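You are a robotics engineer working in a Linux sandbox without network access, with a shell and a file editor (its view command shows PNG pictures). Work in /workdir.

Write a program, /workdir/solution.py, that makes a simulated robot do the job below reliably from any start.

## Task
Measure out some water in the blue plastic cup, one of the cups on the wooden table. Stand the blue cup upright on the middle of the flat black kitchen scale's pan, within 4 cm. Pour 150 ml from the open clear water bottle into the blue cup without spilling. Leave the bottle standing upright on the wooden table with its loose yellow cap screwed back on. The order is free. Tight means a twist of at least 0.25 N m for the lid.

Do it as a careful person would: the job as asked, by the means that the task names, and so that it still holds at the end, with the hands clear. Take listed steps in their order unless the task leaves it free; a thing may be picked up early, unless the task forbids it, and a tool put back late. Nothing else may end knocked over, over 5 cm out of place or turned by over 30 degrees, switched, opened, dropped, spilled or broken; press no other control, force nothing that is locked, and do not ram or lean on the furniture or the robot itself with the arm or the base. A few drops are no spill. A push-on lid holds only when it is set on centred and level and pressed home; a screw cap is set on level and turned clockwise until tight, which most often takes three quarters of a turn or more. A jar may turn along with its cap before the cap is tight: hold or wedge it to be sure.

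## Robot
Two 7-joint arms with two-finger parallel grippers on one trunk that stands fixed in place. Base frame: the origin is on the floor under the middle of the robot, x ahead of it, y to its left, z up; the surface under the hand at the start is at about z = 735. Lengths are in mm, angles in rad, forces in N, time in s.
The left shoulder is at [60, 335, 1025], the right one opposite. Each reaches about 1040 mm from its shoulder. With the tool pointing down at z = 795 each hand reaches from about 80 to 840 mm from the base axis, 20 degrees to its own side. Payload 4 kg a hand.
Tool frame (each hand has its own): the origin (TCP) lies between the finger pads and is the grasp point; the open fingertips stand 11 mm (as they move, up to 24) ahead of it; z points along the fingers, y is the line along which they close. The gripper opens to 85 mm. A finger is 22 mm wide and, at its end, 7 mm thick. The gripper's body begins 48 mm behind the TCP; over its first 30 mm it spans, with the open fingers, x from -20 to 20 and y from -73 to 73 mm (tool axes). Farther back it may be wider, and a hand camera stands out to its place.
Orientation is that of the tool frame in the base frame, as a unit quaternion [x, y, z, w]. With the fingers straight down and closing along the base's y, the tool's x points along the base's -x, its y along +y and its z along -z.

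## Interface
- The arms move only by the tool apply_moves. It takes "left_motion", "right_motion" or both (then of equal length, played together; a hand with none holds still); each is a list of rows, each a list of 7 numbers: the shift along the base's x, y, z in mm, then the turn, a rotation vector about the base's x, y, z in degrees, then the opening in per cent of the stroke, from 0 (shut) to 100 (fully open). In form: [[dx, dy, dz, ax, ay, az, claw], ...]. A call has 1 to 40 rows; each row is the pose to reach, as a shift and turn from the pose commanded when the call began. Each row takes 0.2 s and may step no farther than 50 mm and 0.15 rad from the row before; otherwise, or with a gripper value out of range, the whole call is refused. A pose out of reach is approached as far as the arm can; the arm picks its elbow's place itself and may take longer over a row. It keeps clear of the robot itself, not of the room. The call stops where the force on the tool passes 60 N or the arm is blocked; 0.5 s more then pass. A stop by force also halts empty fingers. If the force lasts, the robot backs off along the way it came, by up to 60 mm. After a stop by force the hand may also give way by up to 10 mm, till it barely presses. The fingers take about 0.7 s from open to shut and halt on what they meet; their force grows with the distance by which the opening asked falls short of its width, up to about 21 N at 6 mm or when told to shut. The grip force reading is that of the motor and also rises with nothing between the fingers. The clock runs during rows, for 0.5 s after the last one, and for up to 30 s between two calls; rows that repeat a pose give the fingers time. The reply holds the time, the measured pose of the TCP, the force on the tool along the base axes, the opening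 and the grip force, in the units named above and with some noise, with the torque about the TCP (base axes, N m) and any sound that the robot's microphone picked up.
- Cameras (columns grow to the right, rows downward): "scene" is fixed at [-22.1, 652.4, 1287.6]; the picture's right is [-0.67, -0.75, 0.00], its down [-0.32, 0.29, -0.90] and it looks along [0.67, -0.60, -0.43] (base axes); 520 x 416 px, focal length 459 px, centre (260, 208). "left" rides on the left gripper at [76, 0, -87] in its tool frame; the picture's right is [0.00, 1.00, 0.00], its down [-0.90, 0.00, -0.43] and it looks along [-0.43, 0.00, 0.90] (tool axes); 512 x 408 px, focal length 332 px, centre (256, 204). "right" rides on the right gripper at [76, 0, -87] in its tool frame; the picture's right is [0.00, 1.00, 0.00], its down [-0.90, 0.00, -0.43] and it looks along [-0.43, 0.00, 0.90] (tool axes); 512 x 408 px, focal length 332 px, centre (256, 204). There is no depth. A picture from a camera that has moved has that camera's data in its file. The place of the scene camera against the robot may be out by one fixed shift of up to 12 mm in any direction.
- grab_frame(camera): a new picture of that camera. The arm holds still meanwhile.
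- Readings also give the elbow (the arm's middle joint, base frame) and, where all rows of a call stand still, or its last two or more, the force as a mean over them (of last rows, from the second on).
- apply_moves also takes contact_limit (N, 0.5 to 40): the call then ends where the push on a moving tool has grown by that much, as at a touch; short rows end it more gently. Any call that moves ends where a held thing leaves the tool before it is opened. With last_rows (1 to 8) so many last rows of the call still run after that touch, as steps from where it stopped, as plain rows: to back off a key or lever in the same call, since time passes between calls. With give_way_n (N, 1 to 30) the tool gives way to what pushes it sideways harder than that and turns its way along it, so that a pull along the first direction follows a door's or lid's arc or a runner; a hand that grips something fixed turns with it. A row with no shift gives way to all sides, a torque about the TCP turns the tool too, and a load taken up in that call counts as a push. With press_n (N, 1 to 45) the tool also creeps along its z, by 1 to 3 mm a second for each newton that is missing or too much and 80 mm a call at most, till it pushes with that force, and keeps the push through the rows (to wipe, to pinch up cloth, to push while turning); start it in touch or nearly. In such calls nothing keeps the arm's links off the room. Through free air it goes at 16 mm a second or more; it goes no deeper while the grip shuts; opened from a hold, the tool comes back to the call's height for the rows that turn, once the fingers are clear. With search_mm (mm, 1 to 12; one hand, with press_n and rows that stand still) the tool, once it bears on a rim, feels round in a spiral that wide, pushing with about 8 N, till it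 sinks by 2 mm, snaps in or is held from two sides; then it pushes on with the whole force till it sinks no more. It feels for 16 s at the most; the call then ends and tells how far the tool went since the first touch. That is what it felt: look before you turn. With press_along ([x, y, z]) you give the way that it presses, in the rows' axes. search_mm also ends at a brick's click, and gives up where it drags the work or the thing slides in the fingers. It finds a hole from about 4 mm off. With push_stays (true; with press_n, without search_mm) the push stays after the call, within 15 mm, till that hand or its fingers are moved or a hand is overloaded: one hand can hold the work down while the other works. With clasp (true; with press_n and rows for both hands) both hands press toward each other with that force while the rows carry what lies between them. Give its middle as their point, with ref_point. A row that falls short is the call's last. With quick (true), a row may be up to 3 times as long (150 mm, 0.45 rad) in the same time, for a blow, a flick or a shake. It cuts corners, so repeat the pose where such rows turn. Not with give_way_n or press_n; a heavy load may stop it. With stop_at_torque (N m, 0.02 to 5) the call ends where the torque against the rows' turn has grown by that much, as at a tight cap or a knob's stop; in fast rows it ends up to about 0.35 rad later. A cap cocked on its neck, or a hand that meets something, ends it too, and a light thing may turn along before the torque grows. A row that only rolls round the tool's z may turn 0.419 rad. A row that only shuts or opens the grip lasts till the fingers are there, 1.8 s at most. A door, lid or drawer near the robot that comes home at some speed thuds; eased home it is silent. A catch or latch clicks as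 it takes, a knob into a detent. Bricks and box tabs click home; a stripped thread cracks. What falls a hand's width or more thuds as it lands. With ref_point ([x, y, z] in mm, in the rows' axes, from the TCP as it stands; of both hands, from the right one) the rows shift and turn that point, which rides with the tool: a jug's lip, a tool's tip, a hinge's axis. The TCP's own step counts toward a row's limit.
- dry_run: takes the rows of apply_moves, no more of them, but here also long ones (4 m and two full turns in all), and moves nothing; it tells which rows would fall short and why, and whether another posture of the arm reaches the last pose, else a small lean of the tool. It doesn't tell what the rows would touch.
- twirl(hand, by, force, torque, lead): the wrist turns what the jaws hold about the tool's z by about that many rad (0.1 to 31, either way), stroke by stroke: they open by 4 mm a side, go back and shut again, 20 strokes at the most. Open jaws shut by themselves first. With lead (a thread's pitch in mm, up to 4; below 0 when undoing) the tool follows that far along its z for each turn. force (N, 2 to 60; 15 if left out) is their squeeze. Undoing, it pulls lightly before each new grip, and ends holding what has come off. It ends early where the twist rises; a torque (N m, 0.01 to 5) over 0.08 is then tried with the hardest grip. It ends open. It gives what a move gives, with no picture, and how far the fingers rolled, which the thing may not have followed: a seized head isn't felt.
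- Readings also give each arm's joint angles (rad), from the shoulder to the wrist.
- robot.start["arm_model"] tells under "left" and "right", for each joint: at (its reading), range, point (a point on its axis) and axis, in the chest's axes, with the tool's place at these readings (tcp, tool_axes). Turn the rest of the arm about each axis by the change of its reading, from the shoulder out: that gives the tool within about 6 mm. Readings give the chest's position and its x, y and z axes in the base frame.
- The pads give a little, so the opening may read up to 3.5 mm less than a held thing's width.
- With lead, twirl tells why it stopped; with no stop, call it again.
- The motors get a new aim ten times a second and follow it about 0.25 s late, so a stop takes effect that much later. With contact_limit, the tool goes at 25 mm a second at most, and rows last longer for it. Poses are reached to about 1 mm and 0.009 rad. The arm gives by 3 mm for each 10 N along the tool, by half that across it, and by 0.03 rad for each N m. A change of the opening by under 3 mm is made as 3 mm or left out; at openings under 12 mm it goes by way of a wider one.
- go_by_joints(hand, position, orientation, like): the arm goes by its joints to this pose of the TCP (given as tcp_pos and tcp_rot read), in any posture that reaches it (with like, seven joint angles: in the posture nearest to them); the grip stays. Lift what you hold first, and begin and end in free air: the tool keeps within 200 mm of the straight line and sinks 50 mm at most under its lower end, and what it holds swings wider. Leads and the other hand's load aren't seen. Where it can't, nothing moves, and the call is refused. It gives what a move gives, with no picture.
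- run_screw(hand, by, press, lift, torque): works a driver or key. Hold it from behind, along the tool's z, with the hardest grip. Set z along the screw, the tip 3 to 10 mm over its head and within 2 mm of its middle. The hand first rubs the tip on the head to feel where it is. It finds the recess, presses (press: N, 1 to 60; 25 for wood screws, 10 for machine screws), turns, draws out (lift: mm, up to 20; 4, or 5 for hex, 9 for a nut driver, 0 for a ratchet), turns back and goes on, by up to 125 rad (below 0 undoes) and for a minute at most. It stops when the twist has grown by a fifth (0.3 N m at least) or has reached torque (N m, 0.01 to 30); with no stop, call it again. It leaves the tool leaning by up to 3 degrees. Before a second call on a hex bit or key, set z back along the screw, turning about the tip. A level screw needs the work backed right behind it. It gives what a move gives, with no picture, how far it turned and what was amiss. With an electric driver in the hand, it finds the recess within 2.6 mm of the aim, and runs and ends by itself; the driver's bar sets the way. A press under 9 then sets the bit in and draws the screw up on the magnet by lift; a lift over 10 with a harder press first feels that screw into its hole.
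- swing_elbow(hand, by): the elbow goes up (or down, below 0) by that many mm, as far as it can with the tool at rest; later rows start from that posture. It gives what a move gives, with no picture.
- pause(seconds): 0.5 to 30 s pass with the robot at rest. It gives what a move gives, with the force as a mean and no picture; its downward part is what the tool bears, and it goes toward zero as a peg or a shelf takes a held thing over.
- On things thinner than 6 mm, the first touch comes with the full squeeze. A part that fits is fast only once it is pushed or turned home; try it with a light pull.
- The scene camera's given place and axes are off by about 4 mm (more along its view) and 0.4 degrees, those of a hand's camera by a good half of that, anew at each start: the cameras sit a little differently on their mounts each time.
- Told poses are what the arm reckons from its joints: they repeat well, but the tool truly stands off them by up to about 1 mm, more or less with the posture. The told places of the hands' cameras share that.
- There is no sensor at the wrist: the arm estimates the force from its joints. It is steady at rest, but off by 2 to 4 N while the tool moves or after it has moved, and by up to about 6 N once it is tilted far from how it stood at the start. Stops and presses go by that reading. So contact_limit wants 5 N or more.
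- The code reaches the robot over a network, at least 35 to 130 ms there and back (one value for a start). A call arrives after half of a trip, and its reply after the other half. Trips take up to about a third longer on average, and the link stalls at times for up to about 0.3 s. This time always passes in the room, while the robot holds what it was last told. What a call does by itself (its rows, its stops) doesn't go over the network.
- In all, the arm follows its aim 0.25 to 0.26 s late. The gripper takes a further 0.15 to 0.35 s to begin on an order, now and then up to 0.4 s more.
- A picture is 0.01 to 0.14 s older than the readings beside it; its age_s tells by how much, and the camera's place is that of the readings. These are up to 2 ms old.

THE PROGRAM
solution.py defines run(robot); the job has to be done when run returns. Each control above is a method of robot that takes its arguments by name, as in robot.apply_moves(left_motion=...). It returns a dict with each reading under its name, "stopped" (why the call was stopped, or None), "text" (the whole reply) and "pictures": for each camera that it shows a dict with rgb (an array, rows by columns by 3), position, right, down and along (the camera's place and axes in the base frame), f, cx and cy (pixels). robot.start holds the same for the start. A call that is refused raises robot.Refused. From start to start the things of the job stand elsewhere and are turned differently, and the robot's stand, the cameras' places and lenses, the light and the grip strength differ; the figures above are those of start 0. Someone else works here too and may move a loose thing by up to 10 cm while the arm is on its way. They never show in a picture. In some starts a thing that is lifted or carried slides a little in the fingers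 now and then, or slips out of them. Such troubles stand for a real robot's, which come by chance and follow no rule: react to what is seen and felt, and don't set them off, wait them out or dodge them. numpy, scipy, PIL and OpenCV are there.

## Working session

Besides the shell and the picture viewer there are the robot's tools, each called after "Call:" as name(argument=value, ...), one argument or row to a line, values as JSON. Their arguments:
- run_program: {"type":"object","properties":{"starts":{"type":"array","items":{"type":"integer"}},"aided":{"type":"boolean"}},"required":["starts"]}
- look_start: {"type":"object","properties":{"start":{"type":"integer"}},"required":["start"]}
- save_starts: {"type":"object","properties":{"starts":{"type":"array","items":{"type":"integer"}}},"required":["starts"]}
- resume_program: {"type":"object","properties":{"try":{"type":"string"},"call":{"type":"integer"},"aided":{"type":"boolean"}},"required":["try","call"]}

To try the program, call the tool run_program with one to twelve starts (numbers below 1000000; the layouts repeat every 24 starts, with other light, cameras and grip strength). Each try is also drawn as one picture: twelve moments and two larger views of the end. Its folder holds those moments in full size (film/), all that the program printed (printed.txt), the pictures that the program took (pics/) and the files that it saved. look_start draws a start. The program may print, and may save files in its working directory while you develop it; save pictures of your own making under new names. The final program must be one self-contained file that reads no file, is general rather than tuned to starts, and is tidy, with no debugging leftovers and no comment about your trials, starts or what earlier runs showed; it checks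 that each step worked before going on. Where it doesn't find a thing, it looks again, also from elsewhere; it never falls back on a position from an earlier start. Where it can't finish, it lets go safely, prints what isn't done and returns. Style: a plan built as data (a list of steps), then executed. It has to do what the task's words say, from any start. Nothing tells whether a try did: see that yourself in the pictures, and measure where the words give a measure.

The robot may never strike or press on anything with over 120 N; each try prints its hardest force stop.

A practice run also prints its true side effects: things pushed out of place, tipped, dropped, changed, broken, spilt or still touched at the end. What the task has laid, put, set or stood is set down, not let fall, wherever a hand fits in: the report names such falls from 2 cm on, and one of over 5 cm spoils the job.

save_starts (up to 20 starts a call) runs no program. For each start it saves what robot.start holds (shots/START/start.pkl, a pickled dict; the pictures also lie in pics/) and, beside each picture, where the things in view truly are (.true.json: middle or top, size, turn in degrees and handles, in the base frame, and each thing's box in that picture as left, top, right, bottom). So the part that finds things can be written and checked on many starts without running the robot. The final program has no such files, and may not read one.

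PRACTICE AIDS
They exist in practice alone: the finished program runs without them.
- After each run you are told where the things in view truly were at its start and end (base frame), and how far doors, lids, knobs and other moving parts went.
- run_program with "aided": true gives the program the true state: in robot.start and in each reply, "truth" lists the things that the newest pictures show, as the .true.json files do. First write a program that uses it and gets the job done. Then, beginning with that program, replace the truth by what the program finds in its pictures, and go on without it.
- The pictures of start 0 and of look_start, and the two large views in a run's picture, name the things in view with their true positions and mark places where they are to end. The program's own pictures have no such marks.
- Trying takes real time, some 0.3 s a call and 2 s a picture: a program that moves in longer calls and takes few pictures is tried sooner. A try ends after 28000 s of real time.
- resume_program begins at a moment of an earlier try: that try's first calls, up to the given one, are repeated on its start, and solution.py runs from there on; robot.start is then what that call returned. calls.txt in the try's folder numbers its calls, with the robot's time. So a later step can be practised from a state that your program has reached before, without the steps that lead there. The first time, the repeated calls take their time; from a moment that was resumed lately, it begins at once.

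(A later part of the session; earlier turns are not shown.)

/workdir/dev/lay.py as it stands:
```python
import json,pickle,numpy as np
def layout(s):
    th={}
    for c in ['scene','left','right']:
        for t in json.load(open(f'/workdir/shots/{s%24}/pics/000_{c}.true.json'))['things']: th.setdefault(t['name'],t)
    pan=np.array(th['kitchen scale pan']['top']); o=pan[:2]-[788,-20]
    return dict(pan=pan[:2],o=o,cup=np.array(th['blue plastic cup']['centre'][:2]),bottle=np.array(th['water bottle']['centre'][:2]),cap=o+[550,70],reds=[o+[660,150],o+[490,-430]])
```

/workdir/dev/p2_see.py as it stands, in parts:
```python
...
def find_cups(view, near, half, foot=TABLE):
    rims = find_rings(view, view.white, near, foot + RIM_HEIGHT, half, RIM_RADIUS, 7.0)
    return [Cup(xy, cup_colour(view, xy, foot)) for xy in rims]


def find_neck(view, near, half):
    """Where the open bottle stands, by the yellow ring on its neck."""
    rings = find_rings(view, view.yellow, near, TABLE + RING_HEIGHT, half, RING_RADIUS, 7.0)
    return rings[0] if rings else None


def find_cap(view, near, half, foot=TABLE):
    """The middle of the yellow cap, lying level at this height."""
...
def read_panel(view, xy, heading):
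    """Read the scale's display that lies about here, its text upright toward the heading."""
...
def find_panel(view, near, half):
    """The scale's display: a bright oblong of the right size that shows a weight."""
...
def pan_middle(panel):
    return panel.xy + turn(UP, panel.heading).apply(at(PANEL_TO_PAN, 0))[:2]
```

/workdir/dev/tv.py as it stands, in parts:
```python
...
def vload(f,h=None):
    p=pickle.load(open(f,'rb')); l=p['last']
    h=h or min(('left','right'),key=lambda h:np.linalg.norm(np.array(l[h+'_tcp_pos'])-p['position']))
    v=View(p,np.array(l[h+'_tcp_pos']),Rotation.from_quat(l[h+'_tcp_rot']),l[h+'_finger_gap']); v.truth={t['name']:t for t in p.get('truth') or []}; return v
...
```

View /workdir/runs/007_start0/film.png

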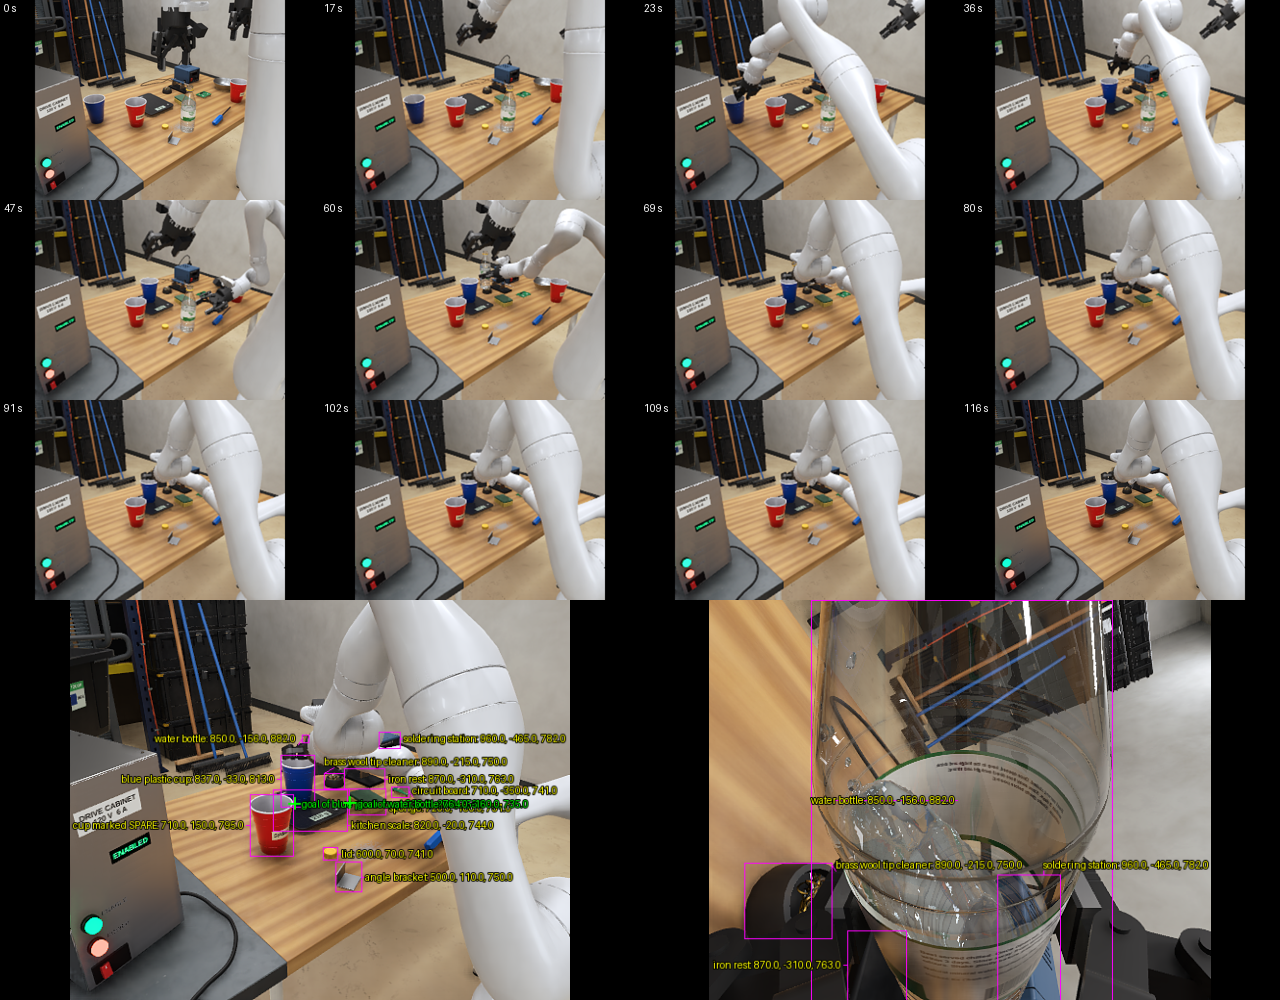

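```bash
cd /workdir/dev; ls ../runs/005_start1 ../runs/006_start0 | grep -v png | tr '\n' ' '; cat ../runs/008_start3/calls.txt | head -70; cat sim1.py
```

```text
../runs/005_start1: b_1.pkl b_2.pkl b_3.pkl b_4.pkl b_5.pkl b_6.pkl c_1.pkl c_10.pkl c_2.pkl c_3.pkl c_4.pkl c_5.pkl c_6.pkl c_7.pkl c_8.pkl c_9.pkl calls.txt film pics printed.txt s_l1.pkl s_l2.pkl s_r1.pkl s_r2.pkl solution.py  ../runs/006_start0: b_1.pkl b_2.pkl b_3.pkl b_5.pkl c_1.pkl c_10.pkl c_2.pkl c_3.pkl c_4.pkl c_5.pkl c_6.pkl c_7.pkl c_8.pkl c_9.pkl calls.txt film p_00.pkl p_46.pkl p_50a.pkl p_52a.pkl p_54a.pkl p_56a.pkl p_58a.pkl p_60a.pkl p_62a.pkl p_62b.pkl p_64a.pkl p_64b.pkl p_66a.pkl p_66b.pkl p_68a.pkl p_68b.pkl p_70a.pkl p_70b.pkl p_72a.pkl p_72b.pkl p_74a.pkl p_74b.pkl p_76a.pkl p_76b.pkl p_78a.pkl p_78b.pkl p_80a.pkl p_80b.pkl p_82a.pkl p_82b.pkl p_84a.pkl p_84b.pkl p_end.pkl p_r0.pkl p_r84.pkl p_s46.pkl p_s84.pkl pics printed.txt s_l1.pkl s_l2.pkl s_r1.pkl solution.py 1 1.2 s apply_moves
2 10.5 s go_by_joints
3 17.7 s go_by_joints
4 17.8 s grab_frame
5 17.9 s grab_frame
6 19.6 s apply_moves
7 25.1 s apply_moves
8 25.2 s grab_frame
9 27.2 s apply_moves
10 27.3 s grab_frame
11 29.1 s apply_moves
12 29.2 s grab_frame
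13 31.2 s apply_moves
14 33.2 s apply_moves
15 33.3 s grab_frame
16 37.9 s apply_moves
17 39.3 s apply_moves
18 41.1 s apply_moves
19 41.2 s grab_frame
20 42.9 s apply_moves
21 45.0 s apply_moves
22 45.1 s grab_frame
23 51.1 s apply_moves
24 51.2 s grab_frame
25 53.4 s apply_moves
26 53.5 s grab_frame
27 54.7 s apply_moves
28 54.8 s grab_frame
29 56.2 s apply_moves
30 56.4 s grab_frame
31 58.0 s apply_moves
32 58.1 s grab_frame
33 60.7 s apply_moves
34 60.8 s grab_frame
35 62.9 s apply_moves
36 63.0 s grab_frame
37 67.6 s apply_moves
38 67.7 s grab_frame
39 72.4 s apply_moves
40 72.5 s grab_frame
41 77.1 s apply_moves
42 78.1 s apply_moves
43 78.2 s grab_frame
44 81.1 s apply_moves
45 81.4 s grab_frame
46 109.3 s twirl
47 109.4 s grab_frame
48 109.5 s grab_frame
49 110.7 s apply_moves
50 110.9 s grab_frame
51 112.5 s apply_moves
52 114.0 s apply_moves
53 115.8 s apply_moves
54 115.9 s grab_frame
import sys; sys.path.insert(0,'/workdir/dev')
from kin import *; from core import *; from lay import layout
np.set_printoptions(precision=2,suppress=True,linewidth=200)
def spheres(h,q):
    p,R,P,A=fk(h,q); out=[]
    for a,b,r in [(P[1],P[3],50),(P[3],P[5],48),(P[5],p-150*R[:,2],48),(p-150*R[:,2],p-100*R[:,2],42)]:
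        for u in np.linspace(0,1,10): out.append([*(a+(b-a)*u),r])
    out.append([*(p+R@[78,0,-97]),30])
    for y in (-50,0,50): out.append([*(p+R@[0,y,-62]),22])
    return np.array(out)
def clear(h,q,L,cups):
    S=spheres(h,q); d={}
    c=np.r_[L['o']+[707,563],905]; ax=np.array([[.956,.292,0],[-.292,.956,0],[0,0,1]]); l=np.abs((S[:,:3]-c)@ax.T)-[194,108,187]
    d['cab']=(np.linalg.norm(np.maximum(l,0),axis=1)-S[:,3]).min()
    d['cup']=min((np.hypot(np.maximum(np.linalg.norm(S[:,:2]-c,axis=1)-49,0),np.maximum(S[:,2]-855,0))-S[:,3]).min() for c in cups)
    d['lim']=100*np.min(np.minimum(q-np.array(M[h]['range'])[:,0],np.array(M[h]['range'])[:,1]-q))
    return d
def go(h,q,p,r,L,cups,worst):
    p0,R0,_,_=fk(h,q); r0=Rot.from_matrix(R0); w=(r*r0.inv()).as_rotvec()
    for u in np.linspace(0,1,5)[1:]:
        q=track(h,q,p0+u*(p-p0),Rot.from_rotvec(w*u)*r0)
        for k,v in clear(h,q,L,cups).items(): worst[k]=min(worst.get(k,1e9),v)
    worst['err']=max(worst.get('err',0),np.linalg.norm(fk(h,q)[0]-p))
    return q
def ik(h,like,p,r):
    like=np.array(like,float); q=track(h,like,np.array(p,float),r)
    for _ in range(10): q=step(h,q,np.array(p,float),r,rest=like,k=0.2)
    return step(h,q,np.array(p,float),r)
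if __name__=='__main__':
  for like in ([-0.6,0.6,-0.9,2.0,0,0.6,0.8],[-0.3,0.4,-0.5,2.0,0.3,0.3,0.3]):
    q0=ik('right',like,[480,-280,1130],aim(35,45)); print(q0,fk('right',q0)[2][3])
    for s in [1,2,7,9,10,12,17,19,23]:
        L=layout(s); w={}
        hd=bottle_heading(L['bottle']); r=aim(hd,70); g=at(L['bottle'],815)
        q=go('right',q0,g-110*flat(hd)+190*UP,r,L,L['reds'],w)
        q=go('right',q,g-75*flat(hd)+20*UP,r,L,L['reds'],w)
        q=qg=go('right',q,g,r,L,L['reds'],w); e=fk('right',q)[2][3]
        q=go('right',q,g+70*UP,r,L,L['reds'],w)
        q=go('right',q,at(L['pan']+[0,-140],885),aim(10,70),L,L['reds'],w)
        q=qp=go('right',q,at(L['pan']+[0,-150],925),turn(flat(10),-95)*aim(10,70),L,L['reds'],w)
        q=go('right',q,at(L['pan']+[0,-140],885),aim(10,70),L,L['reds'],w)
        sp=L['pan']+[-270,-50]; h2=bottle_heading(sp)
        q=go('right',q,at(sp,885),aim(h2,70),L,L['reds'],w)
        q=go('right',q,at(sp,815),aim(h2,70),L,L['reds'],w)
        print(s,hd,h2,{k:round(v) for k,v in w.items()},qg,e.round(),qp,q)
```

```bash
cd /workdir/dev; cat > t2.py <<'EOF'
from tv import *
for run in ('005_start1','006_start0'):
    for i in range(1,11):
        f=f'/workdir/runs/{run}/c_{i}.pkl'; v=vload(f,'left'); t=v.truth.get('blue plastic cup')
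        if not t: print(f,'no truth'); continue
        c=np.array(t['centre']); foot=c[2]-60; t0=time.time()
        cups=find_cups(v,c[:2]+[5,5],120,foot); p=find_panel(v,layout(int(run[-1]))['pan']-[104,0],130)
        print(run,i,v.hand[0],c,t['tilt'],[(x.xy-c[:2],x.colour) for x in cups],p and (pan_middle(p),p.grams,round(p.match,2)),round(time.time()-t0,2))
for run in ('005_start1','006_start0','008_start3'):
    for i in (1,2):
        v=vload(f'/workdir/runs/{run}/b_{i}.pkl','right'); c=np.array(v.truth['water bottle']['centre']); n=find_neck(v,c[:2],130)
        print(run,'b',i,v.hand[0],None if n is None else n-c[:2])
for i in range(0,4):
    v=vload(f'/workdir/runs/008_start3/k_{i}.pkl','left'); c=np.array(v.truth['lid']['centre']); n=find_cap(v,c[:2],130)
    print('k',i,v.hand[0],None if n is None else n-c[:2])
for i in range(1,5):
    v=vload(f'/workdir/runs/008_start3/n_{i}.pkl','left'); c=np.array(v.truth['water bottle']['centre']); n=find_neck(v,c[:2],30)
    print('n',i,v.hand[0],None if n is None else n-c[:2])
v=vload('/workdir/runs/006_start0/p_00.pkl','left'); p=find_panel(v,np.array([734,-20.]),100); print(p, find_cups(v,np.array([838,-20.]),60,PAN))
for f in sorted(glob.glob('/workdir/runs/006_start0/p_[0-9e]*.pkl'))+sorted(glob.glob('/workdir/runs/007_start0/q_*.pkl')):
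    v=vload(f,'left'); t0=time.time(); q=read_panel(v,p.xy,p.heading); print(f[-8:-4],q.grams,round(q.match,2),end=' | ')
print(time.time()-t0)
EOF
python3 t2.py
```

```text
005_start1 1 [906.3 133.1 982.2] [957. 177. 795.] 0 [(array([ 1.9, -0.7]), None)] None 0.14
005_start1 2 [930.7 131.7 899.5] [963. 107. 795.] 0 [(array([ 1.8, -1.7]), None)] None 0.09
005_start1 3 [949.7 131.3 854.3] [961. 115. 798.] 11 [(array([-0.3,  5.5]), None)] None 0.06
005_start1 4 [949.7 130.8 854.8] [964. 125. 799.] 17 [] None 0.05
005_start1 5 [948.9 132.1 882.2] [969. 104. 795.] 0 [(array([ 2.3, -1.5]), None)] None 0.08
005_start1 6 [ 765.  -111.3  885.5] [969. 104. 795.] 0 [] None 0.13
005_start1 7 [ 765.5 -110.6  870.1] [969. 104. 795.] 0 [] None 0.08
005_start1 8 [ 765.5 -110.5  870.2] [969. 104. 795.] 0 [] None 0.31
005_start1 9 [ 748.6 -104.2  937.5] [969. 104. 795.] 0 [] None 0.07
005_start1 10 [617.8   1.2 989.7] [969. 104. 795.] 0 [(array([ 4.4, -1.2]), 'blue')] None 0.17
006_start0 1 [828.1 226.2 958.8] [861. 275. 795.] 0 [(array([ 1.7, -4.2]), None)] None 0.08
006_start0 2 [848.6 227.1 894.1] [861. 275. 795.] 0 [(array([ 2.3, -4.2]), None)] None 0.07
006_start0 3 [857.7 228.9 849.5] [861. 275. 795.] 0 [(array([ 2.3, -4.6]), None)] None 0.08
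006_start0 4 [857.9 229.  850.3] [865. 271. 795.] 1 [(array([ 2.8, -4. ]), None)] None 0.08
006_start0 5 [857.5 228.5 883.7] [865. 266. 825.] 5 [] None 0.15
006_start0 6 [818.5 -62.8 884.3] [838. -30. 826.] 6 [] None 0.09
006_start0 7 [819.2 -63.1 873.5] [839. -30. 815.] 5 [] None 0.08
006_start0 8 [819.1 -63.1 873.5] [837. -34. 813.] 0 [(array([ 0.7, -4.7]), None)] None 0.08
006_start0 9 [809.8 -59.2 925. ] [837. -33. 813.] 0 [(array([ 0.6, -3.6]), None)] (array([840.5, -23.2]), 13, 0.98) 0.16
006_start0 10 [668.3  50.6 990. ] [837. -33. 813.] 0 [(array([-1.7, -3.7]), 'blue')] None 0.08
005_start1 b 1 [ 470.    22.3 1005.1] [0.8 1.5]
005_start1 b 2 [492.7  48.2 834.9] None
006_start0 b 1 [ 484.7  -98.5 1004.6] [ 2.1 -0.9]
006_start0 b 2 [500.  -57.3 835.5] None
008_start3 b 1 [ 368.1   11.5 1004.5] [5.7 0.7]
008_start3 b 2 [413.   12.1 835.2] None
k 0 [ 550.    69.5 1059.9] [-1.1  0. ]
k 1 [549.8  70.8 869.8] [-0.7  0.2]
k 2 [550.5  69.9 794.5] [-0.5  0.7]
k 3 [549.5  69.7 760. ] [0.1 0.1]
n 1 [ 518.4  -87.8 1020.3] [0.5 0.8]
n 2 [ 518.3  -87.8 1019. ] [0.2 1.2]
n 3 [ 517.9  -87.8 1020.3] [0.8 0.9]
n 4 [517.9 -87.5 984.4] [-0.4  0.9]
Panel(xy=array([734.9, -24.3]), heading=np.float64(-0.4738941365791093), grams=13, match=0.979466438293457) [Cup(xy=array([836.8, -37.4]), colour='blue')]
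p_00 13 0.98 | p_46 13 0.98 | _50a 13 0.98 | _52a 13 0.97 | _54a 13 0.97 | _56a 13 0.98 | _58a 13 0.97 | _60a 13 0.97 | _62a 13 0.98 | _62b 13 0.97 | _64a 13 0.97 | _64b 13 0.97 | _66a 13 0.97 | _66b 13 0.97 | _68a 13 0.97 | _68b 13 0.98 | _70a 13 0.98 | _70b 13 0.98 | _72a 13 0.97 | _72b 13 0.97 | _74a 13 0.97 | _74b 13 0.97 | _76a 13 0.97 | _76b 13 0.97 | _78a 13 0.97 | _78b 14 0.97 | _80a 22 0.98 | _80b 24 0.98 | _82a 36 0.97 | _82b 43 0.97 | _84a 63 0.96 | _84b 69 0.97 | _end 87 0.97 | q_00 101 0.98 | q_01 105 0.98 | q_02 108 0.98 | q_03 110 0.98 | q_04 111 0.98 | q_05 113 0.98 | q_06 115 0.98 | q_07 117 0.98 | q_08 129 0.98 | q_09 133 0.98 | q_10 136 0.98 | q_11 138 0.98 | q_12 140 0.98 | q_13 143 0.98 | q_14 145 0.98 | q_15 147 0.98 | q_16 157 0.98 | q_17 159 0.98 | q_18 162 0.98 | q_19 163 0.98 | q_20 164 0.98 | q_21 166 0.98 | q_22 167 0.98 | q_23 169 0.98 | q_24 177 0.98 | q_25 179 0.98 | q_26 182 0.98 | q_27 183 0.98 | q_28 184 0.98 | q_29 185 0.98 | q_30 186 0.98 | q_31 188 0.98 | q_32 197 0.98 | q_33 203 0.98 | q_34 207 0.98 | q_35 212 0.98 | q_36 214 0.98 | q_37 215 0.98 | q_38 216 0.98 | q_39 217 0.98 | q_40 217 0.98 | q_41 218 0.98 | q_42 219 0.98 | q_43 220 0.98 | q_44 218 0.98 | 0.013722419738769531
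```

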